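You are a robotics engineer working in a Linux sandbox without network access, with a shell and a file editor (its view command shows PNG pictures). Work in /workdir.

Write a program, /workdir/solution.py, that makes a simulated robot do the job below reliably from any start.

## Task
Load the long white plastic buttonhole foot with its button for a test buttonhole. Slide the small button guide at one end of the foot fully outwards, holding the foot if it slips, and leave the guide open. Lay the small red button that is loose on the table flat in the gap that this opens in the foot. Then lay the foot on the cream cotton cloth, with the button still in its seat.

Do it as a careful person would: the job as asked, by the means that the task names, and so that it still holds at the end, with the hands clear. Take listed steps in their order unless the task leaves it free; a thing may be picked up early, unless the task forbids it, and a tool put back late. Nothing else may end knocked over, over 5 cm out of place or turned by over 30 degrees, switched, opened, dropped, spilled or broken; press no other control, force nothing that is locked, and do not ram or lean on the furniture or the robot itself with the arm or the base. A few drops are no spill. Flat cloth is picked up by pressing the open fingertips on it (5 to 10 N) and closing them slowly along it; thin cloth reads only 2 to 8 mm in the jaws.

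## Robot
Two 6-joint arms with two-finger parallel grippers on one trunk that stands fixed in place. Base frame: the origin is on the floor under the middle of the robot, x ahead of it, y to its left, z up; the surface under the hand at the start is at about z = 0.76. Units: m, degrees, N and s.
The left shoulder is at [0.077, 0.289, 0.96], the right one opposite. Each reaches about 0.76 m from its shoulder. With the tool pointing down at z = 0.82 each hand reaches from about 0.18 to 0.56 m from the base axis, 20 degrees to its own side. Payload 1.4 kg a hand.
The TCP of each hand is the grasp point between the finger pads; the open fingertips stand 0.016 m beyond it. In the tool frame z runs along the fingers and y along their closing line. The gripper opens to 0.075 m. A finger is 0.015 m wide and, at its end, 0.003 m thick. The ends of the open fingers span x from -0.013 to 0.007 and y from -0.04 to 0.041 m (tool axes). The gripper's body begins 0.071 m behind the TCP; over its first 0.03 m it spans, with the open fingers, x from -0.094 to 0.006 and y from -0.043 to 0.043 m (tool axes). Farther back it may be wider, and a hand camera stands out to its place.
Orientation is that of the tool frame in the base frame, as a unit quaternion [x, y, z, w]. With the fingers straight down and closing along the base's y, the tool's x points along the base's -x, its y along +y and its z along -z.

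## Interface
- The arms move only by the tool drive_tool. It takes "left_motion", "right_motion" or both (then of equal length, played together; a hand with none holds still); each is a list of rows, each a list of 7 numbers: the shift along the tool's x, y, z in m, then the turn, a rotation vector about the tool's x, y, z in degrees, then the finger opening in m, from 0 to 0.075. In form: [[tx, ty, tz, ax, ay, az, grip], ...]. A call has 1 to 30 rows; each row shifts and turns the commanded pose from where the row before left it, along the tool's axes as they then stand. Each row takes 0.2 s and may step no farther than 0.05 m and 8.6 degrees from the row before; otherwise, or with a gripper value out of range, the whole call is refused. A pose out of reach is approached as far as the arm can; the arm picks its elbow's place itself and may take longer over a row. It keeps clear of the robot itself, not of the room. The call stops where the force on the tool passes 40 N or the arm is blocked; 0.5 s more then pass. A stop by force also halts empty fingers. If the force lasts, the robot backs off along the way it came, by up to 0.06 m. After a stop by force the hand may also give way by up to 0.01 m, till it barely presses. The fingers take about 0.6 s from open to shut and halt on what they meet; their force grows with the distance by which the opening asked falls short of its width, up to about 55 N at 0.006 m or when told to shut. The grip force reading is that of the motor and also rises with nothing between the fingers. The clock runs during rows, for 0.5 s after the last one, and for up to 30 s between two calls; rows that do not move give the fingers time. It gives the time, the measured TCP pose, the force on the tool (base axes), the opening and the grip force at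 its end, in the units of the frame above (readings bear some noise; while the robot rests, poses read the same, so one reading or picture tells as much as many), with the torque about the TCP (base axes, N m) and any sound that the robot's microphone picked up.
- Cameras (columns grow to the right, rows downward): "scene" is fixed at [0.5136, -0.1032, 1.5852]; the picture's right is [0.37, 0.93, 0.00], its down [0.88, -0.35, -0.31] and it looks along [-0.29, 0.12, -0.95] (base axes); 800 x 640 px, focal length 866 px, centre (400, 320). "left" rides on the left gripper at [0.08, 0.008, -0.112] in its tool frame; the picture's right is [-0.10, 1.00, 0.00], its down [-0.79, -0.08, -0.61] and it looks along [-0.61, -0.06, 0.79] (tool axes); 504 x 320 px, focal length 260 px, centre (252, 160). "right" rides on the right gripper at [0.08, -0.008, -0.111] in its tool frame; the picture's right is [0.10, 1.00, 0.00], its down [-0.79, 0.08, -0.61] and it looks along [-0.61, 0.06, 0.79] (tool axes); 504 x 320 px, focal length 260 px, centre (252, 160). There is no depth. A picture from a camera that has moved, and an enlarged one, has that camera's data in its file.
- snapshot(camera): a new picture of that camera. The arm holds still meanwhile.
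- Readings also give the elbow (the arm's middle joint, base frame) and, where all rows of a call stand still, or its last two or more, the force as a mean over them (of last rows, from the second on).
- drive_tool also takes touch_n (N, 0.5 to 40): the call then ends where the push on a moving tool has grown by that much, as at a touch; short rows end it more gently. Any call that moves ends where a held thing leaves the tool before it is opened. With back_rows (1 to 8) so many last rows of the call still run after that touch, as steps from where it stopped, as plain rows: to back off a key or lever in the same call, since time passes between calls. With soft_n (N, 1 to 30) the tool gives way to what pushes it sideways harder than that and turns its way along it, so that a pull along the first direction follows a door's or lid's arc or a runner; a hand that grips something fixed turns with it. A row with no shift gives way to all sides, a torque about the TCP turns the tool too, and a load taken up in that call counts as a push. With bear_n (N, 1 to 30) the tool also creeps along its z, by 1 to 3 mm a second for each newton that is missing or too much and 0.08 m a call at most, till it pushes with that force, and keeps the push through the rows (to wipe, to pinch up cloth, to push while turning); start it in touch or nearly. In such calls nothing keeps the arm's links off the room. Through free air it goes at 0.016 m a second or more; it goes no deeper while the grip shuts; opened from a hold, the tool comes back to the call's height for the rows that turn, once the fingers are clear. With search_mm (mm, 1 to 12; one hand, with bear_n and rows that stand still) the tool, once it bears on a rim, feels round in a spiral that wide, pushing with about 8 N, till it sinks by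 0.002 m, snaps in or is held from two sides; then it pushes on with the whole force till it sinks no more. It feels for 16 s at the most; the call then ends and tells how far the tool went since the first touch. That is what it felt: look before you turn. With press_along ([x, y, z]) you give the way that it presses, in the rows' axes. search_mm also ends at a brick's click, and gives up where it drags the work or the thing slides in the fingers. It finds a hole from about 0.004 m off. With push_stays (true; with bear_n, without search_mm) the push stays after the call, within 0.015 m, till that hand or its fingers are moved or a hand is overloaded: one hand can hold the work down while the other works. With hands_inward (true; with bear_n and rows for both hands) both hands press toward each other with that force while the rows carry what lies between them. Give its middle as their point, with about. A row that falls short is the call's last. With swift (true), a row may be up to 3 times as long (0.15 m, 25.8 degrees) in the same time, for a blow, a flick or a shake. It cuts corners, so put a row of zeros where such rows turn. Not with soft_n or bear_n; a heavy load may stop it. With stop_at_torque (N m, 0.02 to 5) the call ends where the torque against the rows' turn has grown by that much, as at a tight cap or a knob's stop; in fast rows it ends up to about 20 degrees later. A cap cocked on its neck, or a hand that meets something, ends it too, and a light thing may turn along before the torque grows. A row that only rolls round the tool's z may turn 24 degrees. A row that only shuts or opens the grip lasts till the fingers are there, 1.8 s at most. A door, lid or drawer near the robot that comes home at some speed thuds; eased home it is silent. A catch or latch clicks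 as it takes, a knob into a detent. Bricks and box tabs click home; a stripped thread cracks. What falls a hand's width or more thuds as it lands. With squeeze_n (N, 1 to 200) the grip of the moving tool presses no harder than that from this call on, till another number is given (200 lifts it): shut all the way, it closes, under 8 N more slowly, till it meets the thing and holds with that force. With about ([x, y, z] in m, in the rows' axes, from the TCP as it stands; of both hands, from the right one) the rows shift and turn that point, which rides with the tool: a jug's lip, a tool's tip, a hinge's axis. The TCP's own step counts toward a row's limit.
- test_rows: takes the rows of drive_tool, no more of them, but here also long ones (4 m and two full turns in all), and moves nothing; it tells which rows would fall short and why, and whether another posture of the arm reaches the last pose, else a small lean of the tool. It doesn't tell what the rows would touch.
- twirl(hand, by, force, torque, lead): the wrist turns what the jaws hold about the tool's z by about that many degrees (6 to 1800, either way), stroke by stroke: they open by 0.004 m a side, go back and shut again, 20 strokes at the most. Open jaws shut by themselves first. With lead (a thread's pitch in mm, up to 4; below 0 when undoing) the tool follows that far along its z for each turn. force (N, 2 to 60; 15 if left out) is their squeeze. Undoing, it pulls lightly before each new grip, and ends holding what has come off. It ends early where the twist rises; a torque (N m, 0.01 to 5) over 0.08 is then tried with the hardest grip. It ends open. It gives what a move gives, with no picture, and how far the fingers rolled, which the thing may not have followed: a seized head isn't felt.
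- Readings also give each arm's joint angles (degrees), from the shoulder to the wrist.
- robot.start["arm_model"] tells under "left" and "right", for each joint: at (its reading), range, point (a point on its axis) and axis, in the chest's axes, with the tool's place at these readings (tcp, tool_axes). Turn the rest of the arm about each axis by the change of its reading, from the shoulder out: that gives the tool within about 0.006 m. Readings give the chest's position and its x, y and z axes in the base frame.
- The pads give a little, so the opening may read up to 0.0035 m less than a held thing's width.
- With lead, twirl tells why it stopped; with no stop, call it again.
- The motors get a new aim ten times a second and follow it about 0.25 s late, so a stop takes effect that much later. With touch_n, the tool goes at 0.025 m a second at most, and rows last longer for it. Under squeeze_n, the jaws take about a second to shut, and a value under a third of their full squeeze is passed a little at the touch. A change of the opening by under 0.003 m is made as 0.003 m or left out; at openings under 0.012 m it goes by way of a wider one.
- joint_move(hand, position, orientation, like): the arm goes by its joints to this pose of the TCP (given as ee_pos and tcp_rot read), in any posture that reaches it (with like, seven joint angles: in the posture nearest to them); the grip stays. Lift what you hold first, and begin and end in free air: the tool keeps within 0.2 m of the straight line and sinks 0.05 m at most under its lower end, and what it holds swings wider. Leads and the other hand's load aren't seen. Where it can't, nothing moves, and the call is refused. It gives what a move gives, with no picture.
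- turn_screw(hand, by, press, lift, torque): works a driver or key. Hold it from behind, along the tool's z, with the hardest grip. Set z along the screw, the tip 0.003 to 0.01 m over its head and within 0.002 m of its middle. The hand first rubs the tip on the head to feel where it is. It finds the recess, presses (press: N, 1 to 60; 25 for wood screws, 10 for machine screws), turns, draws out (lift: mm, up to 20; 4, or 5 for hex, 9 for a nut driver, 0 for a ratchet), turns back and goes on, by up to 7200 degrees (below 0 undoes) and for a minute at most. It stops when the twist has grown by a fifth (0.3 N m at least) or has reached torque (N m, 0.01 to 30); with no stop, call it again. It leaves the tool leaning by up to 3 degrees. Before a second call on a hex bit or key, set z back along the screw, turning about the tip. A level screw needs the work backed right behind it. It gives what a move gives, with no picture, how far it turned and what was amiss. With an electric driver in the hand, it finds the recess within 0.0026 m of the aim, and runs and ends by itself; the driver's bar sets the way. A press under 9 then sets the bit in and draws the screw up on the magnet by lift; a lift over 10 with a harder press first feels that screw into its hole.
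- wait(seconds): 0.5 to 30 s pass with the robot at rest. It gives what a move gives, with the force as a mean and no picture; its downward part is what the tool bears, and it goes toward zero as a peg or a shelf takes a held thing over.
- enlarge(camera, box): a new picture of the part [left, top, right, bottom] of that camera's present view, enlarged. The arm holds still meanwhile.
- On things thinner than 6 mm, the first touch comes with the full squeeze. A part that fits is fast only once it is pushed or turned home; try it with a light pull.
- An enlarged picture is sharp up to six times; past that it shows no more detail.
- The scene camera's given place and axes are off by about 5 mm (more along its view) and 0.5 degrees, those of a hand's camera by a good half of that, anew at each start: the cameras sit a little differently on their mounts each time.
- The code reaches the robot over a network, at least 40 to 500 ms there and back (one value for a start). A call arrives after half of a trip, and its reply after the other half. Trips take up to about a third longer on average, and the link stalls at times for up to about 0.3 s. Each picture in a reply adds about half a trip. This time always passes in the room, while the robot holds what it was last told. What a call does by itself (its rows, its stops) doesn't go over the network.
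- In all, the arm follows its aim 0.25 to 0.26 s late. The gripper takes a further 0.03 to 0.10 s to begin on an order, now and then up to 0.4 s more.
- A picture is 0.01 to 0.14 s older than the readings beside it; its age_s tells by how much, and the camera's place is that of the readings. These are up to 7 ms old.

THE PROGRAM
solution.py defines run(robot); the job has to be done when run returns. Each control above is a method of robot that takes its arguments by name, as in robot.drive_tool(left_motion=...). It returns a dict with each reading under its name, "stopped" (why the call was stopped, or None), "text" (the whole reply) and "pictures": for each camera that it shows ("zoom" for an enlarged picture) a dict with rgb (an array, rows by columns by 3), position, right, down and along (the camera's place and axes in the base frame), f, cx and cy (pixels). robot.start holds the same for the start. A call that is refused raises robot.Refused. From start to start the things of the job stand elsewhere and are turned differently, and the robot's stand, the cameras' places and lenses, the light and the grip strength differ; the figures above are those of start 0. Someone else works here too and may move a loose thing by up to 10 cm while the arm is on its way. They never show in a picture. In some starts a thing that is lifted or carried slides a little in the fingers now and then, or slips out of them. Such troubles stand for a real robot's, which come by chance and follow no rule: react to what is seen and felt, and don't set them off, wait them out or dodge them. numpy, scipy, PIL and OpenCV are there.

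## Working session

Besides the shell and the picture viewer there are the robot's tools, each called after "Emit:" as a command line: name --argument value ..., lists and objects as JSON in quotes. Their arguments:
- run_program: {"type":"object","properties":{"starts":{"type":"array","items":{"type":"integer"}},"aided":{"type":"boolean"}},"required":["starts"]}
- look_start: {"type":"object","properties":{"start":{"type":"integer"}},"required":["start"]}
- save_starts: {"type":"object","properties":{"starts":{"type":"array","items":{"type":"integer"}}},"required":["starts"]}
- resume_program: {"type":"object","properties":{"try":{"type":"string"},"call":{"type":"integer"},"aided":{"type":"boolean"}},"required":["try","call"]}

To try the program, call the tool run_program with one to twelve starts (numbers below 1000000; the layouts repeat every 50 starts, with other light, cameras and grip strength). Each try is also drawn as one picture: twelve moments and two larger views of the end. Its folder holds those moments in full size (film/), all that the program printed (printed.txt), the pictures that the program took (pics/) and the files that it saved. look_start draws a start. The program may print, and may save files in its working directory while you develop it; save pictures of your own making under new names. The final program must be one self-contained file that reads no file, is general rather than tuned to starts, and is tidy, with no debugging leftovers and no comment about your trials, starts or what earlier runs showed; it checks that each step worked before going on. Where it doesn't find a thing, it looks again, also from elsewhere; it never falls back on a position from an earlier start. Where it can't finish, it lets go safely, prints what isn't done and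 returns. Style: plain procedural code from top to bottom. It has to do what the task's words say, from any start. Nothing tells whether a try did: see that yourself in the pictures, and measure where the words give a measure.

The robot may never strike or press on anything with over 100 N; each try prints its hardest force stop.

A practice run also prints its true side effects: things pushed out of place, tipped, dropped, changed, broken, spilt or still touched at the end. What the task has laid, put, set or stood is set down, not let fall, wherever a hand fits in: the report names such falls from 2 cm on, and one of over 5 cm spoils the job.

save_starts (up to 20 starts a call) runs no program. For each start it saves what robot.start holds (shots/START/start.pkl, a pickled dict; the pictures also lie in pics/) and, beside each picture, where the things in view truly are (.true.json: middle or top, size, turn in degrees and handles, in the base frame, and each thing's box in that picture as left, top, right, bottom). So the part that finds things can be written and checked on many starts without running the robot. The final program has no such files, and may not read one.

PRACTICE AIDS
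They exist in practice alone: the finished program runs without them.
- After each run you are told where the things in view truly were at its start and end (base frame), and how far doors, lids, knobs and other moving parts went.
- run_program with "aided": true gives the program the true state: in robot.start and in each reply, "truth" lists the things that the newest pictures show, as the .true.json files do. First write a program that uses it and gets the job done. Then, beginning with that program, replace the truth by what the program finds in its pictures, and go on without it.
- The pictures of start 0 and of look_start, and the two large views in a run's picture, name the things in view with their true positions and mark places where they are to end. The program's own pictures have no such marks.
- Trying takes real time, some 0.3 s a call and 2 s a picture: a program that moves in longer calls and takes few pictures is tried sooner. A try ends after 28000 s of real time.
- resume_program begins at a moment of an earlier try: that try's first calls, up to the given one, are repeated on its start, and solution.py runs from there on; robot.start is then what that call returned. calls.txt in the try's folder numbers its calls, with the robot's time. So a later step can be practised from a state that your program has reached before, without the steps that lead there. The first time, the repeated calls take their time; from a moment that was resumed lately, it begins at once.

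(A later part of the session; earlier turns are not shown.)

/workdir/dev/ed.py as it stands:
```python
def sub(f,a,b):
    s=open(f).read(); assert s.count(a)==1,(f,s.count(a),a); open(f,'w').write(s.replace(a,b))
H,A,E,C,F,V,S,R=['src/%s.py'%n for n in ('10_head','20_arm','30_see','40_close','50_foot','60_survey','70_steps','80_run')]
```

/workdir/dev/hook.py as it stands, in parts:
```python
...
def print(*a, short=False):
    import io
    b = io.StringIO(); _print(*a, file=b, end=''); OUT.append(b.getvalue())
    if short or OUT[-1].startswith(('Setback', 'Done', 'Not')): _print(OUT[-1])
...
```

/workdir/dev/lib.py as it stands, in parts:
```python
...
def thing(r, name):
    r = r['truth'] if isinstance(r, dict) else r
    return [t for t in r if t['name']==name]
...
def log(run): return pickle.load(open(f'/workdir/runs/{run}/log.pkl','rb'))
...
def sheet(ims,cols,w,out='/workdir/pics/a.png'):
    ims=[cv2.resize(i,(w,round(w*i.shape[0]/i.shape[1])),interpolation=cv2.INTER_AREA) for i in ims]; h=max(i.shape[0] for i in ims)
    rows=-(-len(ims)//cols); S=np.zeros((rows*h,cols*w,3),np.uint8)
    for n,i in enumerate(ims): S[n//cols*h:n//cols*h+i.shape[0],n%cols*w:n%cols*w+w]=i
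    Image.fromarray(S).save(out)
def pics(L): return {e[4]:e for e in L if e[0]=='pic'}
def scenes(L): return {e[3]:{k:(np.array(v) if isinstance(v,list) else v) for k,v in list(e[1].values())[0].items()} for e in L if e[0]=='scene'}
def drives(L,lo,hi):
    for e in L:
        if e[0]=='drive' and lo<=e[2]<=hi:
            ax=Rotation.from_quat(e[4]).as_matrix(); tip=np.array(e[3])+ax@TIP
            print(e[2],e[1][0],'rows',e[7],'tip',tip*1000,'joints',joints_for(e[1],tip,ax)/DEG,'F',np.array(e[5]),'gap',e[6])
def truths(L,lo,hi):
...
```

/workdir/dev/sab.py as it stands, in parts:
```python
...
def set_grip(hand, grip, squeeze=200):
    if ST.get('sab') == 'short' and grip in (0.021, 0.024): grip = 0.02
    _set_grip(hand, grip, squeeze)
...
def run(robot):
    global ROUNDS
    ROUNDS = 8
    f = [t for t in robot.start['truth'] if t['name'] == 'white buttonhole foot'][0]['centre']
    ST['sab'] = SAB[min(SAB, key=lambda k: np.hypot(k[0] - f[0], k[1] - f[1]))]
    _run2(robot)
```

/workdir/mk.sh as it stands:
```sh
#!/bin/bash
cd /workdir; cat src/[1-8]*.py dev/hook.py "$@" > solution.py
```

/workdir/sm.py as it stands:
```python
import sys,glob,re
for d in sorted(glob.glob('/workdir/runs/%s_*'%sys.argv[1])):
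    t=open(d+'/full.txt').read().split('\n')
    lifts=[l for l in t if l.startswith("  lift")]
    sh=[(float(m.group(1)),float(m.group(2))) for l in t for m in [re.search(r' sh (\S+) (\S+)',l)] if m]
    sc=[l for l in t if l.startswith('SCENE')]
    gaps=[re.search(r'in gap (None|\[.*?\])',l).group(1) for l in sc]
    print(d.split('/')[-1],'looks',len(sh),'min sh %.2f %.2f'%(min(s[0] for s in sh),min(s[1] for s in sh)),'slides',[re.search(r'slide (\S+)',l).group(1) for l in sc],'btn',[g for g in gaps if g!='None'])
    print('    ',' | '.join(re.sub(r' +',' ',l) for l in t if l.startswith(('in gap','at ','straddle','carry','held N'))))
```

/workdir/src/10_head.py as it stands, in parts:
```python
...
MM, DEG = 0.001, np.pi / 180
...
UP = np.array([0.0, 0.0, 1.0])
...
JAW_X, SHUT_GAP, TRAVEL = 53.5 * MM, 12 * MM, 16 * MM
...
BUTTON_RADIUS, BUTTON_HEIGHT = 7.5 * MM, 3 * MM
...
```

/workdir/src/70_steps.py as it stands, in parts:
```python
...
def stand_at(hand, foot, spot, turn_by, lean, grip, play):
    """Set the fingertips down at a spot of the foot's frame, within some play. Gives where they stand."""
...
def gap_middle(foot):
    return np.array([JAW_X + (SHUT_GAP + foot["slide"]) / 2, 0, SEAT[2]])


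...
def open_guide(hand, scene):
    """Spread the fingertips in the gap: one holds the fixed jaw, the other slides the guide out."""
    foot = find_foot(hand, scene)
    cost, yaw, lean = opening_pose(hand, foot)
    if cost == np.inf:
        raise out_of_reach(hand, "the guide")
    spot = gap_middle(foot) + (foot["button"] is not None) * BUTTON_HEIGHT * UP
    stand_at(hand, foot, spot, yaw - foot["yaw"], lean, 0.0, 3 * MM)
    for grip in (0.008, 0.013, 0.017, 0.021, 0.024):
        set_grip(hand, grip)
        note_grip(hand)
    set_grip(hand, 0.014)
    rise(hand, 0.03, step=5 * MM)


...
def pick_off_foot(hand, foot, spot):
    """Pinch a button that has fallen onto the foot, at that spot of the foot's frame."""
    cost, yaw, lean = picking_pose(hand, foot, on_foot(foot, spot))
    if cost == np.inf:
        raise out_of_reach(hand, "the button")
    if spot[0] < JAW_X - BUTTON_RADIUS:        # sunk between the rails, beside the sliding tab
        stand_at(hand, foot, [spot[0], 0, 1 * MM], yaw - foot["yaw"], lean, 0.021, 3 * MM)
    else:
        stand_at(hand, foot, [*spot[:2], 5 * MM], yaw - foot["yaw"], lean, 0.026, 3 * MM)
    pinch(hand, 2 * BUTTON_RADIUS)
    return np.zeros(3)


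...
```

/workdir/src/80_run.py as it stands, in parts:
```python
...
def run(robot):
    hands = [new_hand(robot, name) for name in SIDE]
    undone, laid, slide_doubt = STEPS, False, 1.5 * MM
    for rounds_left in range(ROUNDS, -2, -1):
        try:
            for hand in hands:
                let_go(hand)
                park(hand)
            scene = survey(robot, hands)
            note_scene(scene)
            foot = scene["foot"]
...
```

```bash
cd /workdir; grep -v "look\|sank\|lift" runs/022_start206/full.txt | cut -c1-170 | tail -48; echo; grep -v "look\|sank\|lift" runs/022_start201/full.txt | cut -c1-170 | sed -n 14,50p
cat > dev/slide.py <<'EOF'
exec(open('/workdir/dev/lib.py').read())
import re
rows=[]
for d in sorted(glob.glob('/workdir/runs/01[5-9]_*')+glob.glob('/workdir/runs/0[2-9]*_*')):
    try: L=pickle.load(open(d+'/log.pkl','rb')); t=open(d+'/full.txt').read().split('\n')
    except Exception as e: continue
    sl=[float(re.search(r'slide (\S+)',l).group(1)) for l in t if l.startswith('SCENE')]
    tr=[]
    for e in L:
        if e[0]=='scene' and e[2] and 'scene' in e[1]:
            g=thing(e[2],'button guide plate'); tr.append(g[0]['now']*1000-12 if g else np.nan)
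    if len(sl)==len(tr): print(d.split('/')[-1],' '.join('%.1f/%.1f'%(a,b) for a,b in zip(sl,tr) if b>1))
EOF
python3 dev/slide.py
```

```text
held [-0.7  0.1 -0.1] 0.0141
held [-0.9  0.  -0.1] 0.0141
at seat [-0.2 -1.3 -0.4]
Setback SABOTAGE short
SCENE foot [352. -63. 760.] yaw 119.0 slide 15.9 shares 0.88 0.96 button None in gap [66.4 -2.6  3. ] cloth [529. -69. 760.] 0 0.91
in gap [-0.4  1.3 -4.5]
  grip 126 0.008 gap 0.008 [309.2 -14.2 766.9] 144.8
  grip 127 0.013 gap 0.013 [309.  -14.5 767.2] 146.2
  grip 128 0.017 gap 0.017 [309.2 -14.5 767.1] 147.7
  grip 129 0.021 gap 0.021 [309.4 -14.3 767.1] 149.1
  grip 130 0.024 gap 0.0219 [308.9 -14.2 767.1] 150.4
SCENE foot [352.1 -62.5 760. ] yaw 119.0 slide 14.9 shares 0.88 0.95 button None in gap [66.1 -1.9  3. ] cloth [529. -69. 760.] 0 0.91
carry 0.0 0.026000000000000002 0 7
straddle [-0.1 -0.7 -0.1]
  grip 158 0.0 gap 0.0205 [334.5 -55.5 760.7] 186.4
  grip 159 0.0 gap 0.0205 [334.5 -55.5 760.7] 187.8
  pic 161 tip [333.  -57.2 773.2] gap 0.0205
  TEXT 162 ['stopped in row 14 (right hand): the held thing left the tool; the commanded pose is now the measured one']
Setback: the right arm stopped: stopped in row 14 (right hand): the held thing left the tool; the commanded pose is now the measured one
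SCENE foot [429.6 -67.8 760. ] yaw 129.0 slide 14.9 shares 0.99 0.96 button [394.6  -5.7 760. ] in gap None cloth [529. -69. 760.] 0 0.88
carry 0.0 0.026000000000000002 0 1
straddle [ 0.9  0.4 -0.8]
  grip 189 0.0 gap 0.0205 [406.9 -61.4 760.2] 241.6
  grip 190 0.0 gap 0.0205 [407.  -61.3 760.2] 242.9
  pic 192 tip [405.6 -63.  773. ] gap 0.0205
  pic 194 tip [353.5 -80.2 778.7] gap 0.0205
  pic 198 tip [357.2 -88.2 759.8] gap 0.0205
  pic 214 tip [358.8 -86.9 789.7] gap 0.0324
SCENE foot [378.3 -94.8 760. ] yaw 122.8 slide 14.9 shares 0.96 0.95 button [395.3  -5.3 760. ] in gap None cloth [529. -69. 760.] 0 0.91
at button [ 1.2  1.7 -0. ]
  grip 238 0.0 gap 0.0142 [386.5 -10.5 761.8] 299.5
  grip 239 0.0 gap 0.0143 [386.5 -10.5 761.8] 300.9
held [ 1.1 -0.  -0. ] 0.0142
held [ 0.9 -0.  -0. ] 0.0142
at seat [ 0.2 -1.3 -0.4]
SCENE foot [378.3 -94.8 760. ] yaw 122.8 slide 14.9 shares 0.94 0.94 button None in gap [67.6 -4.3  3. ] cloth [529. -69. 760.] 0 0.91
straddle [-0.2 -0.5  0.3]
SCENE foot [378.7 -94.5 760. ] yaw 121.8 slide 14.9 shares 0.96 0.96 button None in gap [67.5 -0.4  3. ] cloth [529. -69. 760.] 0 0.91
carry 0.0 0.026000000000000002 0 7
straddle [ 0.2 -1.4  0.3]
  grip 339 0.0 gap 0.0204 [360.7 -86.  760.8] 420.3
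  grip 340 0.0 gap 0.0204 [360.7 -86.  760.8] 421.7
  pic 342 tip [359.8 -86.5 774.2] gap 0.0204
  pic 344 tip [506.1 -66.9 777.9] gap 0.0204
  pic 347 tip [514.9 -72.  760.1] gap 0.0204
  pic 363 tip [514.5 -70.8 783.8] gap 0.0324
SCENE foot [542.4 -75.2 760. ] yaw 142.0 slide 15.0 shares 0.99 0.96 button None in gap [67.7  1.2  3. ] cloth [532. -69. 760.] 0 0.87
Done.

at seat [ 0.6  0.2 -0.4]
Setback SABOTAGE [-32.   0.   6.]
SCENE foot [364.8  30.  760. ] yaw -54.5 slide 15.5 shares 0.94 0.97 button [381.1   2.6 760. ] in gap None cloth [511. -15. 760.] 0 0.93
straddle [ 0.8 -0.7  8. ]
straddle [-0.1  0.8  8. ]
straddle [-0.2  0.1  8.1]
straddle [ 0.  -0.8  8. ]
Setback: the fingertips do not get down at the foot
SCENE foot [363.9  29.1 760. ] yaw -54.8 slide 15.5 shares 0.93 0.96 button [380.6   1.7 760. ] in gap None cloth [511. -15. 760.] 0 0.93
straddle [0.3 0.8 8.2]
straddle [ 0.9 -1.   8.2]
straddle [ 0.5 -0.8  8.6]
straddle [ 1.  -0.1  8.3]
Setback: the fingertips do not get down at the foot
SCENE foot [362.5  28.  760. ] yaw -55.4 slide 15.4 shares 0.94 0.96 button [379.    0.5 760. ] in gap None cloth [511. -15. 760.] 0 0.93
straddle [-0.5  1.5  8.3]
straddle [0.5 1.3 8.2]
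straddle [0.9 1.7 8.2]
straddle [0.6 0.4 8.3]
Setback: the fingertips do not get down at the foot
SCENE foot [360.6  26.  760. ] yaw -56.5 slide 15.4 shares 0.94 0.96 button [376.8  -1.6 760. ] in gap None cloth [511. -15. 760.] 0 0.93
straddle [-0.4 -1.1  8.3]
straddle [0.2 1.2 8.1]
straddle [-0.   0.4  8.3]
straddle [ 1.  -0.7  8.6]
Setback: the fingertips do not get down at the foot
SCENE foot [360.4  24.9 760. ] yaw -56.6 slide 15.5 shares 0.93 0.96 button [376.6  -2.7 760. ] in gap None cloth [511. -15. 760.] 0 0.93
straddle [1.5 0.8 9.4]
straddle [-0.2  0.5  8.4]
straddle [1.3 0.6 8.4]
straddle [-0.6  2.6  8.1]
Setback: the fingertips do not get down at the foot
SCENE foot [360.1  24.5 760. ] yaw -56.9 slide 15.6 shares 0.95 0.97 button [376.4  -3.  760. ] in gap None cloth [511. -15. 760.] 0 0.93
straddle [0.5 3.4 8. ]
straddle [0.5 0.8 8.3]
straddle [ 1.9 -4.   4.7]
straddle [0.4 3.3 8.7]
015_start18 16.1/16.0 16.1/16.0 16.1/16.0 9.8/9.8 9.9/9.8 9.9/9.8 9.9/9.8
016_start18 16.1/16.0 16.1/16.0 16.1/16.0
016_start19 16.0/16.0 16.1/16.0 16.0/16.0 15.9/16.0
016_start39 
017_start39 16.0/16.0 16.0/16.0 15.7/16.0
017_start51 15.6/16.0 15.4/15.8 15.2/15.8 15.2/15.8
017_start52 15.6/16.0 15.5/16.0 15.3/16.0
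017_start53 15.4/15.8 15.5/16.0 15.5/16.0 15.9/16.0
017_start55 15.6/16.0 15.3/15.8 15.1/15.8 15.3/15.8
017_start56 15.7/16.0 15.5/15.8 15.5/15.8 15.6/15.8
017_start58 16.1/16.0 15.8/15.7 15.4/15.7
017_start59 15.5/16.0 15.6/16.0 14.5/14.5 13.5/13.4 13.5/13.4
018_start12 16.0/16.0 15.9/16.0 16.0/16.0 16.0/16.0 16.1/16.0
018_start14 15.7/16.0 15.7/16.0 16.0/16.0
018_start27 15.8/15.7 15.6/15.6 15.6/15.6 15.5/15.6 15.5/15.6 15.6/15.6 15.5/15.6 15.5/15.6 15.6/15.6 15.5/15.6 15.5/15.6 15.6/15.6 15.5/15.6 15.5/15.6
018_start32 15.8/16.0 15.8/16.0 15.8/16.0 1.8/2.0 15.4/15.5 15.4/15.5 15.4/15.5 15.4/15.5 15.4/15.5 15.9/16.0 15.9/16.0 15.8/16.0 15.8/16.0 15.0/15.1
018_start34 15.8/16.0 15.8/16.0 15.1/16.0
018_start38 15.6/16.0 15.5/15.9 15.6/15.9
018_start57 16.0/16.0 16.0/15.9 16.0/15.9
018_start59 15.5/16.0 15.6/16.0 16.0/16.0
019_start27 16.0/16.0 16.0/15.9 16.0/15.9 16.0/15.9 16.0/15.9 16.0/15.9 16.0/15.9 16.0/15.9 16.0/15.9 16.0/15.9 16.0/15.9 16.0/15.9 16.0/15.9 16.0/15.9 16.0/15.9 16.0/15.9 16.0/15.9 16.0/15.9 16.0/15.9 16.0/15.9 16.0/15.9 16.0/15.9 16.0/15.9 16.0/15.9
019_start32 16.0/16.0 15.9/16.0 15.7/16.0
020_start100 16.2/16.0 16.1/15.9 16.1/15.9 15.9/15.9 15.8/15.8 15.8/15.8 15.8/15.8 15.8/15.8 15.8/15.8 15.5/15.8
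020_start101 15.5/16.0 15.5/15.9 15.4/15.9 15.4/15.9 15.4/15.9 15.4/15.9 15.4/15.9 15.4/15.9 15.4/15.9 15.4/15.9 15.4/15.9 15.4/15.9 15.4/15.9 15.4/15.9 15.4/15.9 15.4/15.9 15.4/15.9 15.4/15.9 15.4/15.9 15.4/15.9 15.4/15.9 15.4/15.9 15.4/15.9 15.4/15.9
020_start102 15.7/16.0 15.7/16.0 15.7/16.0 15.7/16.0 15.7/16.0 15.7/16.0 15.7/16.0 15.7/16.0 15.7/16.0 15.7/16.0 15.7/16.0 15.7/16.0 15.7/16.0 15.7/16.0 15.7/16.0 15.7/16.0 15.7/16.0 15.7/16.0 15.7/16.0 15.7/16.0 15.7/16.0 15.7/16.0 15.7/16.0 15.7/16.0
020_start103 15.7/16.0 15.7/16.0 15.7/16.0 15.7/16.0 15.7/16.0 15.7/16.0 15.7/16.0 15.6/15.9 15.5/15.9 15.6/15.9 15.6/15.9 15.6/15.9 15.6/15.9 15.6/15.9 15.6/15.9 15.6/15.9 15.6/15.9 15.6/15.9 15.6/15.9 15.6/15.9 15.6/15.9 15.6/15.9 15.6/15.9 15.6/15.9
020_start104 17.1/16.0 17.1/16.0 17.2/16.0 17.2/16.0 17.3/16.0 17.4/16.0 17.4/16.0 17.2/16.0 17.0/16.0 17.3/16.0 17.3/16.0 17.3/16.0 17.6/16.0 17.1/16.0 17.0/16.0 16.9/16.0 17.3/16.0 17.4/16.0 17.2/16.0 17.1/16.0 17.1/16.0 17.1/16.0 17.6/16.0 17.5/16.0
020_start105 15.1/16.0 14.9/16.0 15.0/16.0 15.0/16.0 15.0/16.0 15.0/16.0 15.1/16.0 15.0/16.0 15.0/16.0 15.0/16.0 15.0/16.0 15.0/16.0 15.1/16.0 15.1/16.0 15.1/16.0 15.1/16.0 15.1/16.0 15.1/16.0 15.1/16.0 15.1/16.0 15.1/16.0 15.0/16.0 15.0/16.0 15.0/16.0
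021_start151 15.8/16.0 15.5/15.8 15.8/16.0 15.8/16.0 15.8/16.0 15.8/16.0 15.8/16.0 15.8/16.0 15.8/16.0 15.8/16.0
021_start152 16.1/16.0 15.8/15.8 15.6/15.8
021_start153 15.6/16.0 15.7/16.0 15.8/16.0 15.7/16.0 15.9/16.0
021_start155 15.8/16.0 15.8/15.9 16.0/15.9 16.1/16.0 15.6/16.0
021_start156 15.9/15.9 15.8/15.9 15.9/15.9
021_start77 16.0/16.0 16.0/16.0 16.1/16.0
022_start201 15.7/16.0 15.5/15.8 15.5/15.8 15.4/15.6 15.4/15.7 15.5/15.8 15.6/15.9 15.7/15.9
022_start206 16.0/16.0 15.9/16.0 14.9/15.0 14.9/15.0 14.9/15.0 14.9/15.0 14.9/15.0 15.0/15.0
```

```bash
cd /workdir; cat > /tmp/q.py <<'EOF'
exec(open('/workdir/dev/lib.py').read())
L=log('022_start206'); truths(L,108,140); drives(L,118,134)
L=log('022_start201'); truths(L,120,175)
P=pics(L); ks=[k for k in P if 135<k<175]; print(ks)
sc=scenes(L); k2=[k for k in sc if 110<k<135]; print(k2)
sheet([sc[k2[2]]['rgb']]+[P[k][2]['rgb'] for k in ks[:5]],3,500)
EOF
python3 /tmp/q.py
```

```text
 T 108 foot [0.341, -0.063, 0.764] 29.0 tilt 0 guide 0.028 btn (array([ 1.26, -1.84,  1.  ]), 0)
 T 110 foot [0.341, -0.063, 0.764] 29.0 tilt 0 guide 0.028 btn (array([ 1.26, -1.84,  1.  ]), 0)
 T 113 foot [0.341, -0.063, 0.764] 29.0 tilt 0 guide 0.028 btn (array([ 1.26, -1.84,  1.  ]), 0)
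 T 115 foot [0.341, -0.063, 0.764] 29.0 tilt 0 guide 0.028 btn (array([ 1.26, -1.84,  1.  ]), 0)
 T 120 foot [0.341, -0.063, 0.764] 29.0 tilt 0 guide 0.028 btn (array([ 1.26, -1.84,  1.  ]), 0)
 T 125 foot [0.34, -0.063, 0.765] 29.0 tilt 0 guide 0.028 btn (array([ 1.26, -1.84,  1.  ]), 0)
 T 136 foot [0.341, -0.063, 0.764] 29.0 tilt 0 guide 0.027 btn (array([ 0.39, -1.36,  1.  ]), 0)
 T 137 foot [0.341, -0.063, 0.764] 29.0 tilt 0 guide 0.027 btn (array([ 0.39, -1.36,  1.  ]), 0)
 T 138 foot [0.341, -0.063, 0.764] 29.0 tilt 0 guide 0.027 btn (array([ 0.39, -1.36,  1.  ]), 0)
118 r rows 2 tip [309.06 -13.14 777.93] joints [46.77 46.44 83.43 53.88  0.12 19.44] F [ 2.2  2.  -1.8] gap 0.0
119 r rows 2 tip [309.67 -12.07 777.93] joints [46.75 46.47 83.33 53.73  0.25 19.42] F [ 1.2  1.7 -1.6] gap 0.0
121 r rows 3 tip [310.59 -12.81 770.72] joints [46.66 46.78 84.47 51.84  0.09 19.34] F [ 0.1 -0.4  2.4] gap 0.0
122 r rows 4 tip [309.47 -14.35 766.83] joints [46.63 46.96 85.16 51.12  0.06 19.44] F [0.7 0.2 2.1] gap 0.0
123 r rows 4 tip [309.04 -14.29 766.63] joints [46.7  47.1  84.99 51.31  0.03 19.38] F [0.1 0.7 3.7] gap 0.0
124 r rows 2 tip [309.14 -14.15 767.03] joints [46.65 47.02 85.02 51.29  0.12 19.44] F [1.6 2.3 0. ] gap 0.0
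126 r rows 4 tip [309.23 -14.22 766.93] joints [46.6  46.98 85.13 51.17  0.21 19.38] F [0.8 0.7 1.4] gap 0.008
127 r rows 4 tip [309.04 -14.49 767.23] joints [46.68 47.01 85.02 51.38  0.02 19.36] F [-0.1 -0.6  1. ] gap 0.013
128 r rows 4 tip [309.24 -14.45 767.13] joints [46.61 46.98 85.08 51.28  0.12 19.43] F [0.3 0.7 1.8] gap 0.017
129 r rows 4 tip [309.43 -14.32 767.13] joints [46.57 46.97 85.1  51.21  0.21 19.38] F [1.1 1.2 0.2] gap 0.021
130 r rows 4 tip [308.94 -14.15 767.13] joints [46.67 46.98 85.08 51.28  0.12 19.48] F [-1.3 -0.8  1.3] gap 0.0219
131 r rows 4 tip [309.47 -14.15 767.03] joints [46.65 46.97 85.1  51.17  0.06 19.46] F [1.5 1.5 1.9] gap 0.014
132 r rows 6 tip [307.31 -15.72 788.44] joints [46.73 45.08 83.36 55.63  0.05 19.41] F [ 0.8 -0.1 -3. ] gap 0.014
133 r rows 2 tip [305.73 -17.1  791.25] joints [46.76 44.79 83.28 56.41  0.05 19.44] F [ 3.3  2.9 -3.1] gap 0.014
134 r rows 2 tip [304.4  -19.93 810.16] joints [46.62 43.15 81.74 60.26  0.06 19.29] F [ 3.6  3.5 -2. ] gap 0.014
 T 120 foot [0.372, 0.029, 0.764] -145.0 tilt 0 guide 0.0278 btn (array([-33.92,  -3.11,   2.  ]), 16)
 T 126 foot [0.372, 0.029, 0.764] -145.0 tilt 0 guide 0.0278 btn (array([-33.92,  -3.11,   2.  ]), 16)
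 T 137 foot [0.372, 0.029, 0.764] -145.0 tilt 0 guide 0.0278 btn (array([-33.92,  -3.11,   2.  ]), 16)
 T 143 foot [0.372, 0.028, 0.764] -145.0 tilt 0 guide 0.0278 btn (array([-33.1 ,  -3.68,   2.  ]), 16)
 T 150 foot [0.372, 0.028, 0.764] -145.0 tilt 0 guide 0.0278 btn (array([-33.1 ,  -3.68,   2.  ]), 16)
 T 156 foot [0.371, 0.028, 0.764] -145.0 tilt 0 guide 0.0278 btn (array([-33.92,  -3.11,   2.  ]), 16)
 T 161 foot [0.371, 0.028, 0.764] -145.0 tilt 0 guide 0.0278 btn (array([-33.92,  -3.11,   2.  ]), 16)
 T 167 foot [0.371, 0.028, 0.764] -145.0 tilt 0 guide 0.0278 btn (array([-33.34,  -2.29,   2.  ]), 15)
 T 172 foot [0.371, 0.028, 0.764] -145.0 tilt 0 guide 0.0278 btn (array([-33.34,  -2.29,   2.  ]), 15)
 T 173 foot [0.371, 0.028, 0.764] -145.0 tilt 0 guide 0.0278 btn (array([-33.34,  -2.29,   2.  ]), 15)
 T 174 foot [0.371, 0.028, 0.764] -145.0 tilt 0 guide 0.0278 btn (array([-33.34,  -2.29,   2.  ]), 15)
 T 175 foot [0.371, 0.028, 0.764] -145.0 tilt 0 guide 0.0278 btn (array([-33.34,  -2.29,   2.  ]), 15)
[137, 143, 150, 156, 161, 167]
[111]Traceback (most recent call last):
  File "/tmp/q.py", line 6, in <module>
    sheet([sc[k2[2]]['rgb']]+[P[k][2]['rgb'] for k in ks[:5]],3,500)
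              ~~^^^
IndexError: list index out of range
```

View /workdir/pics/a.png

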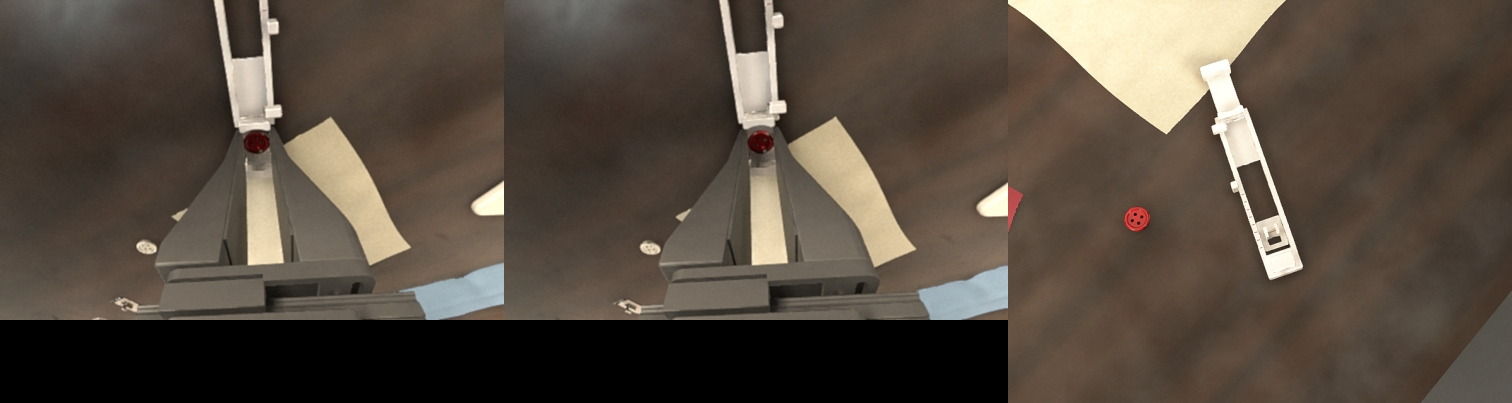

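```bash
cd /workdir; cat > /tmp/e.py <<'EOF'
exec(open('dev/ed.py').read())
sub(S,'''    if spot[0] < JAW_X - BUTTON_RADIUS:        # sunk between the rails, beside the sliding tab
        stand_at(hand, foot, [spot[0], 0, 1 * MM], yaw - foot["yaw"], lean, 0.021, 3 * MM)
    else:
        stand_at(hand, foot, [*spot[:2], 5 * MM], yaw - foot["yaw"], lean, 0.026, 3 * MM)
''','''    # Over the rails the fingers keep to the side that has no tabs.
    across = spot[1] if spot[0] > JAW_X - BUTTON_RADIUS else -4.5 * MM
    stand_at(hand, foot, [spot[0], across, 5 * MM], yaw - foot["yaw"], lean, 0.026, 3 * MM)
''')
sub(S,'''    spot = gap_middle(foot) + (foot["button"] is not None) * BUTTON_HEIGHT * UP
''','''    empty = foot["button"] is None
    spot = gap_middle(foot) + (0 if empty else BUTTON_HEIGHT) * UP
''')
sub(S,'''    set_grip(hand, 0.014)
''','''    set_grip(hand, 0.014 if empty else 0.0185)
''')
sub(R,'STEPS, False, 1.5 * MM','STEPS, False, 1 * MM')
sub('dev/sab.py','ROUNDS = 8','ROUNDS = 7')
EOF
python3 /tmp/e.py; ./mk.sh dev/sab.py
```

```text
(no output)
```

Emit:
run_program --starts '[251,256]' --aided true

```text
start 251: the program ran to its end; ended at 297 s after 201 calls; force stops 0; side effects: none; picture: runs/023_start251/film.png
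truly, at the start (base frame, m): button guide plate middle [0.409, -0.024, 0.763], slid to 0.012 (shut 0.012, open 0.028); small button middle [0.364, 0.129, 0.761], turned -89.0 degrees; button seat top [0.414, -0.032, 0.763], turned -144.0 degrees; white buttonhole foot middle [0.377, 0.022, 0.764], turned -144.0 degrees; cotton sample piece middle [0.52, -0.018, 0.76], its own corners [[0.441, 0.047, 0.761], [0.447, -0.081, 0.76], [0.594, -0.08, 0.761], [0.588, 0.047, 0.76]], 100% lying open; small button middle [0.46, -0.122, 0.761], turned -27.0 degrees; zigzag presser foot middle [0.514, -0.215, 0.763], turned -90.0 degrees; buttonhole foot carriage middle [0.36, 0.041, 0.762], slid to -0.0 (shut 0.0, open 0.034); large button middle [0.565, -0.115, 0.761], turned -77.0 degrees; spare bobbin middle [0.525, -0.275, 0.766], turned -52.0 degrees; cloth offcut middle [0.489, 0.167, 0.761], its own corners [[0.448, 0.193, 0.76], [0.48, 0.13, 0.76], [0.529, 0.142, 0.76], [0.497, 0.205, 0.76]], 100% lying open; lint brush middle [0.449, 0.258, 0.763], turned -78.0 degrees; start and stop key middle [0.587, -0.325, 0.946], slid to -0.0 (shut 0.0, open 0.003); accessory tray middle [0.621, -0.296, 0.812], slid to 0.0 (shut 0.0, open 0.1); tailors chalk middle [0.569, 0.122, 0.763], turned -64.0 degrees; needle bar middle [0.65, -0.351, 0.918], slid to 0.0 (shut 0.0, open 0.03)
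truly, at the end (base frame, m): button guide plate middle [0.473, 0.012, 0.764], slid to 0.0278 (shut 0.012, open 0.028); small button middle [0.477, 0.01, 0.765], turned -177.0 degrees; button seat top [0.478, 0.01, 0.764], turned 58.0 degrees; white buttonhole foot middle [0.533, -0.027, 0.765], turned 58.0 degrees; cotton sample piece middle [0.519, -0.018, 0.76], its own corners [[0.441, 0.046, 0.761], [0.447, -0.081, 0.76], [0.594, -0.08, 0.761], [0.588, 0.048, 0.76]], 100% lying open; lint brush middle [0.449, 0.258, 0.763], turned -78.0 degrees; spare bobbin middle [0.525, -0.275, 0.766], turned -52.0 degrees; zigzag presser foot middle [0.514, -0.215, 0.763], turned -90.0 degrees; cloth offcut middle [0.489, 0.167, 0.761], its own corners [[0.448, 0.193, 0.76], [0.48, 0.13, 0.76], [0.529, 0.142, 0.76], [0.497, 0.205, 0.76]], 100% lying open; bobbin cover middle [0.623, -0.351, 0.847], turned -90.0 degrees; small button middle [0.46, -0.122, 0.761], turned -27.0 degrees; accessory tray middle [0.621, -0.296, 0.812], slid to 0.0 (shut 0.0, open 0.1); sewing machine middle [0.642, -0.42, 0.937], turned -90.0 degrees; large button middle [0.565, -0.115, 0.761], turned -77.0 degrees
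truly, parts that move: button guide plate slides from 12 (shut) to 28 (open) mm: 12 at the start, 12 to 28 on the way, 27.8 at the end; buttonhole foot carriage slides from 0 (shut) to 34 (open) mm: -0 at the start, -0 to 0.1 on the way, -0 at the end; start and stop key slides from 0 (shut) to 3 (open) mm: -0 at the start, -0 to -0 on the way, -0 at the end; accessory tray slides from 0 (shut) to 100 (open) mm: 0 at the start, 0 to 0 on the way, 0 at the end; needle bar slides from 0 (shut) to 30 (open) mm: 0 at the start, 0 to 0 on the way, 0 at the end
Setback SABOTAGE [-32.   0.   6.]
Done.

start 256: the program ran to its end; ended at 535 s after 298 calls; force stops 0; side effects: none; picture: runs/023_start256/film.png
truly, at the start (base frame, m): button guide plate middle [0.311, -0.007, 0.763], slid to 0.012 (shut 0.012, open 0.028); small button middle [0.406, 0.01, 0.761], turned -161.0 degrees; button seat top [0.307, 0.002, 0.763], turned 29.0 degrees; white buttonhole foot middle [0.337, -0.056, 0.764], turned 29.0 degrees; cotton sample piece middle [0.52, -0.068, 0.76], its own corners [[0.441, -0.003, 0.761], [0.447, -0.131, 0.76], [0.594, -0.13, 0.761], [0.588, -0.003, 0.76]], 100% lying open; lint brush middle [0.449, 0.208, 0.763], turned -78.0 degrees; cloth offcut middle [0.489, 0.117, 0.761], its own corners [[0.448, 0.143, 0.76], [0.48, 0.08, 0.76], [0.529, 0.092, 0.76], [0.497, 0.155, 0.76]], 100% lying open; thimble middle [0.53, 0.215, 0.771], turned -90.0 degrees; buttonhole foot carriage middle [0.352, -0.077, 0.762], slid to -0.0 (shut 0.0, open 0.034); tailors chalk middle [0.569, 0.072, 0.763], turned -64.0 degrees; small button middle [0.46, -0.172, 0.761], turned -27.0 degrees; large button middle [0.644, 0.151, 0.765],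 turned -55.0 degrees; small button middle [0.641, 0.115, 0.765], turned -11.0 degrees; large button middle [0.659, 0.199, 0.765], turned -22.0 degrees; small button middle [0.661, 0.144, 0.765], turned -51.0 degrees; small button middle [0.663, 0.181, 0.765], turned -25.0 degrees
truly, at the end (base frame, m): button guide plate middle [0.564, -0.102, 0.764], slid to 0.028 (shut 0.012, open 0.028); small button middle [0.56, -0.1, 0.765], turned -2.0 degrees; button seat top [0.56, -0.1, 0.764], turned -128.0 degrees; white buttonhole foot middle [0.509, -0.058, 0.765], turned -128.0 degrees; cotton sample piece middle [0.519, -0.068, 0.76], its own corners [[0.441, -0.003, 0.761], [0.446, -0.131, 0.76], [0.593, -0.13, 0.761], [0.588, -0.003, 0.76]], 100% lying open; lint brush middle [0.449, 0.208, 0.763], turned -78.0 degrees; spare bobbin middle [0.525, -0.325, 0.766], turned -52.0 degrees; creased cotton piece middle [0.528, 0.481, 0.773], its own corners [[0.423, 0.613, 0.774], [0.417, 0.37, 0.783], [0.617, 0.356, 0.774], [0.627, 0.599, 0.773]], 100% lying open; pressing board middle [0.525, 0.485, 0.766], turned -90.0 degrees; zigzag presser foot middle [0.514, -0.265, 0.763], turned -90.0 degrees; small button middle [0.46, -0.172, 0.761], turned -27.0 degrees; thimble middle [0.53, 0.215, 0.771], turned -90.0 degrees; accessory tray middle [0.621, -0.346, 0.812], slid to 0.0 (shut 0.0, open 0.1); cloth offcut middle [0.489, 0.117, 0.761], its own corners [[0.448, 0.143, 0.76], [0.48, 0.08, 0.76], [0.529, 0.092, 0.76], [0.497, 0.155, 0.76]], 100% lying open; sewing machine middle [0.642, -0.47, 0.937], turned -90.0 degrees; large button middle [0.565, -0.165, 0.761], turned -77.0 degrees
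truly, parts that move: button guide plate slides from 12 (shut) to 28 (open) mm: 12 at the start, 12 to 28 on the way, 28 at the end; buttonhole foot carriage slides from 0 (shut) to 34 (open) mm: -0 at the start, -0.1 to 0.1 on the way, 0 at the end; reverse key slides from 0 (shut) to 3 (open) mm: -0 at the start, -0 to -0 on the way, -0 at the end; start and stop key slides from 0 (shut) to 3 (open) mm: -0 at the start, -0 to -0 on the way, -0 at the end; accessory tray slides from 0 (shut) to 100 (open) mm: 0 at the start, 0 to 0 on the way, 0 at the end
Setback SABOTAGE short
  TEXT 147 ['stopped in row 6 (right hand): the held thing left the tool; the commanded pose is now the measured one']
Setback: the right arm stopped: stopped in row 6 (right hand): the held thing left the tool; the commanded pose is now the measured one
Done.
```

```bash
cd /workdir; ./mk.sh; python3 sm.py 023; cat > dev/ok.py <<'EOF'
import sys,glob,re,numpy as np
for d in sorted(glob.glob('/workdir/runs/%s_*'%sys.argv[1])):
    print(d); print(open(d+'/printed.txt').read()[-300:])
EOF
ls runs/023_start251; tail -3 runs/023_start251/calls.txt | cut -c1-200
```

```text
023_start251 looks 24 min sh 0.91 0.75 slides ['-0.1', '15.9', '15.9', '15.9', '15.6'] btn ['[66.6  1.4  3. ]', '[66.6  0.7  3. ]']
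     in gap [-0.9 -1.4 -0.6] | at button [-1.5 -1.3 -0. ] | at seat [ 0.8 -0. -0.2] | straddle [ 0.3 1.2 -0.3] | at seat [-0.5 0.5 -1.4] | carry 0.0 0.026000000000000002 0 8 | straddle [0.6 1.3 0. ]
023_start256 looks 37 min sh 0.77 0.50 slides ['-0.0', '15.9', '15.8', '16.0', '16.0', '15.9', '15.9', '15.7'] btn ['[67.3 -2.5  3. ]', '[62.8 -2.6  3. ]', '[66.4  0.1  3. ]', '[66.5  0.1  3. ]']
     in gap [ 0.8 -1.6 0.1] | at button [-1.2 -0.6 -0. ] | at seat [ 0.3 -0.8 -0.1] | in gap [-0.4 0.4 -3.7] | carry 0.0 0.026000000000000002 0 7 | straddle [ 1.5 -1.8 0.2] | carry 0.0 0.026000000000000002 3.141592653589793 8 | straddle [-1. 0.4 -0.1] | at button [ 0.1 -0.1 -0. ] | at seat [-0.4 0.4 -1. ] | carry 0.0 0.026000000000000002 3.141592653589793 18 | straddle [-0.6 -0.2 -0. ]
calls.txt
film
film.png
full.txt
log.pkl
pics
printed.txt
solution.py
199 293.8 s snapshot
200 296.3 s enlarge
201 297.2 s enlarge
```

Emit:
run_program --starts '[308,309,310,311,315,316,317,321,322,323,324,325]' --aided true

```text
start 308: the program ran to its end; ended at 197 s after 138 calls; force stops 0; side effects: none; picture: runs/024_start308/film.png
truly, at the start (base frame, m): button guide plate middle [0.405, -0.011, 0.763], slid to 0.012 (shut 0.012, open 0.028); small button middle [0.382, 0.032, 0.761], turned -20.0 degrees; button seat top [0.416, -0.011, 0.763], turned -86.0 degrees; white buttonhole foot middle [0.35, -0.014, 0.764], turned -86.0 degrees; cotton sample piece middle [0.52, -0.068, 0.76], its own corners [[0.441, -0.003, 0.761], [0.447, -0.131, 0.76], [0.594, -0.13, 0.761], [0.588, -0.003, 0.76]], 100% lying open; buttonhole foot carriage middle [0.325, -0.017, 0.762], slid to -0.0 (shut 0.0, open 0.034); lint brush middle [0.449, 0.208, 0.763],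 turned -78.0 degrees; cloth offcut middle [0.489, 0.117, 0.761], its own corners [[0.448, 0.143, 0.76], [0.48, 0.08, 0.76], [0.529, 0.092, 0.76], [0.497, 0.155, 0.76]], 100% lying open; small button middle [0.46, -0.172, 0.761], turned -27.0 degrees; thimble middle [0.53, 0.215, 0.771], turned -90.0 degrees; tailors chalk middle [0.569, 0.072, 0.763], turned -64.0 degrees; zigzag presser foot middle [0.514, -0.265, 0.763], turned -90.0 degrees; reverse key middle [0.587, -0.375, 0.972], slid to -0.0 (shut 0.0, open 0.003); large button middle [0.565, -0.165, 0.761], turned -77.0 degrees; small button middle [0.641, 0.115, 0.765], turned -11.0 degrees; large button middle [0.644, 0.151, 0.765], turned -55.0 degrees
truly, at the end (base frame, m): button guide plate middle [0.482, -0.036, 0.764], slid to 0.028 (shut 0.012, open 0.028); small button middle [0.484, -0.038, 0.765], turned 8.0 degrees; button seat top [0.486, -0.04, 0.764], turned 47.0 degrees; white buttonhole foot middle [0.533, -0.086, 0.765], turned 47.0 degrees; cotton sample piece middle [0.52, -0.067, 0.76], its own corners [[0.444, -0.001, 0.761], [0.447, -0.128, 0.76], [0.593, -0.13, 0.761], [0.59, -0.003, 0.76]], 100% lying open; lint brush middle [0.449, 0.208, 0.763], turned -78.0 degrees; spare bobbin middle [0.525, -0.325, 0.766], turned -52.0 degrees; zigzag presser foot middle [0.514, -0.265, 0.763], turned -90.0 degrees; creased cotton piece middle [0.528, 0.481, 0.773], its own corners [[0.423, 0.613, 0.774], [0.417, 0.37, 0.783], [0.617, 0.356, 0.774], [0.627, 0.599, 0.773]], 100% lying open; pressing board middle [0.525, 0.485, 0.766], turned -90.0 degrees; small button middle [0.46, -0.172, 0.761], turned -27.0 degrees; thimble middle [0.53, 0.215, 0.771], turned -90.0 degrees; accessory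 tray middle [0.621, -0.346, 0.812], slid to 0.0 (shut 0.0, open 0.1); cloth offcut middle [0.489, 0.117, 0.761], its own corners [[0.448, 0.143, 0.76], [0.48, 0.08, 0.76], [0.529, 0.092, 0.76], [0.497, 0.155, 0.76]], 100% lying open; sewing machine middle [0.642, -0.47, 0.937], turned -90.0 degrees; large button middle [0.565, -0.165, 0.761], turned -77.0 degrees
truly, parts that move: button guide plate slides from 12 (shut) to 28 (open) mm: 12 at the start, 12 to 28 on the way, 28 at the end; buttonhole foot carriage slides from 0 (shut) to 34 (open) mm: -0 at the start, -0 to 0.1 on the way, 0 at the end; reverse key slides from 0 (shut) to 3 (open) mm: -0 at the start, -0 to -0 on the way, -0 at the end; thread tension dial turns from -50 (shut) to 50 (open) degrees: 0 at the start, 0 to 0 on the way, 0 at the end; presser foot lever turns from 0 (shut) to 55 (open) degrees: 0.8 at the start, 0.8 to 0.8 on the way, 0.8 at the end; accessory tray slides from 0 (shut) to 100 (open) mm: 0 at the start, 0 to 0 on the way, 0 at the end
Done.

start 309: the program ran to its end; ended at 227 s after 153 calls; force stops 0; side effects: none; picture: runs/024_start309/film.png
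truly, at the start (base frame, m): button guide plate middle [0.328, -0.043, 0.763], slid to 0.012 (shut 0.012, open 0.028); small button middle [0.378, 0.063, 0.761], turned -58.0 degrees; button seat top [0.317, -0.041, 0.763], turned 86.0 degrees; white buttonhole foot middle [0.382, -0.047, 0.764], turned 86.0 degrees; cotton sample piece middle [0.57, -0.018, 0.76], its own corners [[0.491, 0.047, 0.761], [0.497, -0.081, 0.76], [0.644, -0.08, 0.761], [0.638, 0.047, 0.76]], 100% lying open; buttonhole foot carriage middle [0.408, -0.047, 0.762], slid to -0.0 (shut 0.0, open 0.034); cloth offcut middle [0.539, 0.167, 0.761], its own corners [[0.498, 0.193, 0.76], [0.53, 0.13, 0.76], [0.579, 0.142, 0.76], [0.547, 0.205, 0.76]], 100% lying open; lint brush middle [0.499, 0.258, 0.763], turned -78.0 degrees; small button middle [0.51, -0.122, 0.761], turned -27.0 degrees; tailors chalk middle [0.619, 0.122, 0.763], turned -64.0 degrees; thimble middle [0.58, 0.265, 0.771], turned -90.0 degrees; reverse key middle [0.637, -0.325, 0.972], slid to -0.0 (shut 0.0, open 0.003); zigzag presser foot middle [0.564, -0.215, 0.763], turned -90.0 degrees; start and stop key middle [0.637, -0.325, 0.946], slid to -0.0 (shut 0.0, open 0.003); spare bobbin middle [0.575, -0.275, 0.766], turned -52.0 degrees; large button middle [0.615, -0.115, 0.761], turned -77.0 degrees
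truly, at the end (base frame, m): button guide plate middle [0.527, -0.052, 0.764], slid to 0.028 (shut 0.012, open 0.028); small button middle [0.53, -0.049, 0.765], turned 1.0 degrees; button seat top [0.531, -0.047, 0.764], turned 131.0 degrees; white buttonhole foot middle [0.582, -0.006, 0.765], turned 131.0 degrees; cotton sample piece middle [0.573, -0.016, 0.76], its own corners [[0.495, 0.049, 0.761], [0.5, -0.079, 0.76], [0.647, -0.078, 0.761], [0.641, 0.049, 0.76]], 100% lying open; lint brush middle [0.499, 0.258, 0.763], turned -78.0 degrees; spare bobbin middle [0.575, -0.275, 0.766], turned -52.0 degrees; start and stop key middle [0.637, -0.325, 0.946], slid to -0.0 (shut 0.0, open 0.003); reverse key middle [0.637, -0.325, 0.972], slid to -0.0 (shut 0.0, open 0.003); thimble middle [0.58, 0.265, 0.771], turned -90.0 degrees; creased cotton piece middle [0.578, 0.531, 0.773], its own corners [[0.473, 0.663, 0.774], [0.467, 0.42, 0.783], [0.667, 0.406, 0.774], [0.677, 0.649, 0.773]], 100% lying open; pressing board middle [0.575, 0.535, 0.766], turned -90.0 degrees; zigzag presser foot middle [0.564, -0.215, 0.763], turned -90.0 degrees; cloth offcut middle [0.539, 0.167, 0.761], its own corners [[0.498, 0.193, 0.76], [0.53, 0.13, 0.76], [0.579, 0.142, 0.76], [0.547, 0.205, 0.76]], 100% lying open; small button middle [0.51, -0.122, 0.761], turned -27.0 degrees; bobbin cover latch middle [0.669, -0.321, 0.847], slid to -0.0 (shut 0.0, open 0.003)
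truly, parts that move: button guide plate slides from 12 (shut) to 28 (open) mm: 12 at the start, 12 to 28 on the way, 28 at the end; buttonhole foot carriage slides from 0 (shut) to 34 (open) mm: -0 at the start, -0 to 0.1 on the way, 0 at the end; reverse key slides from 0 (shut) to 3 (open) mm: -0 at the start, -0 to -0 on the way, -0 at the end; start and stop key slides from 0 (shut) to 3 (open) mm: -0 at the start, -0 to -0 on the way, -0 at the end; accessory tray slides from 0 (shut) to 100 (open) mm: 0 at the start, 0 to 0 on the way, 0 at the end; bobbin cover latch slides from 0 (shut) to 3 (open) mm: -0 at the start, -0 to -0 on the way, -0 at the end
Done.

start 310: the program ran to its end; ended at 182 s after 146 calls; force stops 0; side effects: none; picture: runs/024_start310/film.png
truly, at the start (base frame, m): button guide plate middle [0.282, -0.087, 0.763], slid to 0.012 (shut 0.012, open 0.028); small button middle [0.359, 0.008, 0.761], turned -70.0 degrees; button seat top [0.281, -0.097, 0.763], turned 180.0 degrees; white buttonhole foot middle [0.284, -0.032, 0.764], turned 180.0 degrees; cotton sample piece middle [0.47, -0.068, 0.76], its own corners [[0.391, -0.003, 0.761], [0.397, -0.131, 0.76], [0.544, -0.13, 0.761], [0.538, -0.003, 0.76]], 100% lying open; buttonhole foot carriage middle [0.282, -0.006, 0.762], slid to -0.0 (shut 0.0, open 0.034); small button middle [0.41, -0.172, 0.761], turned -27.0 degrees; reverse key middle [0.537, -0.375, 0.972], slid to -0.0 (shut 0.0, open 0.003); zigzag presser foot middle [0.464, -0.265, 0.763], turned -90.0 degrees; spare bobbin middle [0.475, -0.325, 0.766], turned -52.0 degrees; bobbin cover latch middle [0.569, -0.371, 0.847], slid to -0.0 (shut 0.0, open 0.003); large button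 middle [0.515, -0.165, 0.761], turned -77.0 degrees; accessory tray middle [0.571, -0.346, 0.812], slid to 0.0 (shut 0.0, open 0.1); cloth offcut middle [0.439, 0.118, 0.761], its own corners [[0.398, 0.143, 0.76], [0.43, 0.08, 0.76], [0.479, 0.092, 0.76], [0.447, 0.155, 0.76]], 100% lying open; bobbin cover middle [0.573, -0.401, 0.847], turned -90.0 degrees; lint brush middle [0.399, 0.208, 0.763], turned -78.0 degrees
truly, at the end (base frame, m): button guide plate middle [0.426, -0.099, 0.764], slid to 0.028 (shut 0.012, open 0.028); small button middle [0.427, -0.098, 0.765], turned -76.0 degrees; button seat top [0.43, -0.095, 0.764], turned 129.0 degrees; white buttonhole foot middle [0.482, -0.055, 0.765], turned 129.0 degrees; cotton sample piece middle [0.468, -0.069, 0.76], its own corners [[0.39, -0.004, 0.761], [0.396, -0.132, 0.76], [0.543, -0.13, 0.761], [0.537, -0.003, 0.76]], 100% lying open; spare bobbin middle [0.475, -0.325, 0.766], turned -52.0 degrees; lint brush middle [0.399, 0.208, 0.763], turned -78.0 degrees; creased cotton piece middle [0.478, 0.481, 0.773], its own corners [[0.373, 0.613, 0.774], [0.367, 0.37, 0.783], [0.567, 0.356, 0.774], [0.577, 0.599, 0.773]], 100% lying open; pressing board middle [0.475, 0.485, 0.766], turned -90.0 degrees; zigzag presser foot middle [0.464, -0.265, 0.763], turned -90.0 degrees; small button middle [0.41, -0.172, 0.761], turned -27.0 degrees; bobbin cover latch middle [0.569, -0.371, 0.847], slid to -0.0 (shut 0.0, open 0.003); bobbin cover middle [0.573, -0.401, 0.847], turned -90.0 degrees; thimble middle [0.48, 0.215, 0.771], turned -90.0 degrees; thread bobbin middle [0.574, -0.401, 0.84], turned -44.0 degrees; accessory tray middle [0.571, -0.346, 0.812], slid to 0.0 (shut 0.0, open 0.1)
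truly, parts that move: button guide plate slides from 12 (shut) to 28 (open) mm: 12 at the start, 12 to 28 on the way, 28 at the end; buttonhole foot carriage slides from 0 (shut) to 34 (open) mm: -0 at the start, -0.1 to 0.1 on the way, -0 at the end; reverse key slides from 0 (shut) to 3 (open) mm: -0 at the start, -0 to -0 on the way, -0 at the end; bobbin cover latch slides from 0 (shut) to 3 (open) mm: -0 at the start, -0 to -0 on the way, -0 at the end; accessory tray slides from 0 (shut) to 100 (open) mm: 0 at the start, 0 to 0 on the way, 0 at the end; presser foot lever turns from 0 (shut) to 55 (open) degrees: 0.8 at the start, 0.8 to 0.8 on the way, 0.8 at the end; presser foot holder slides from 0 (shut) to 7 (open) mm: 0.1 at the start, 0.1 to 0.1 on the way, 0.1 at the end
Done.

start 311: the program ran to its end; ended at 175 s after 133 calls; force stops 0; side effects: none; picture: runs/024_start311/film.png
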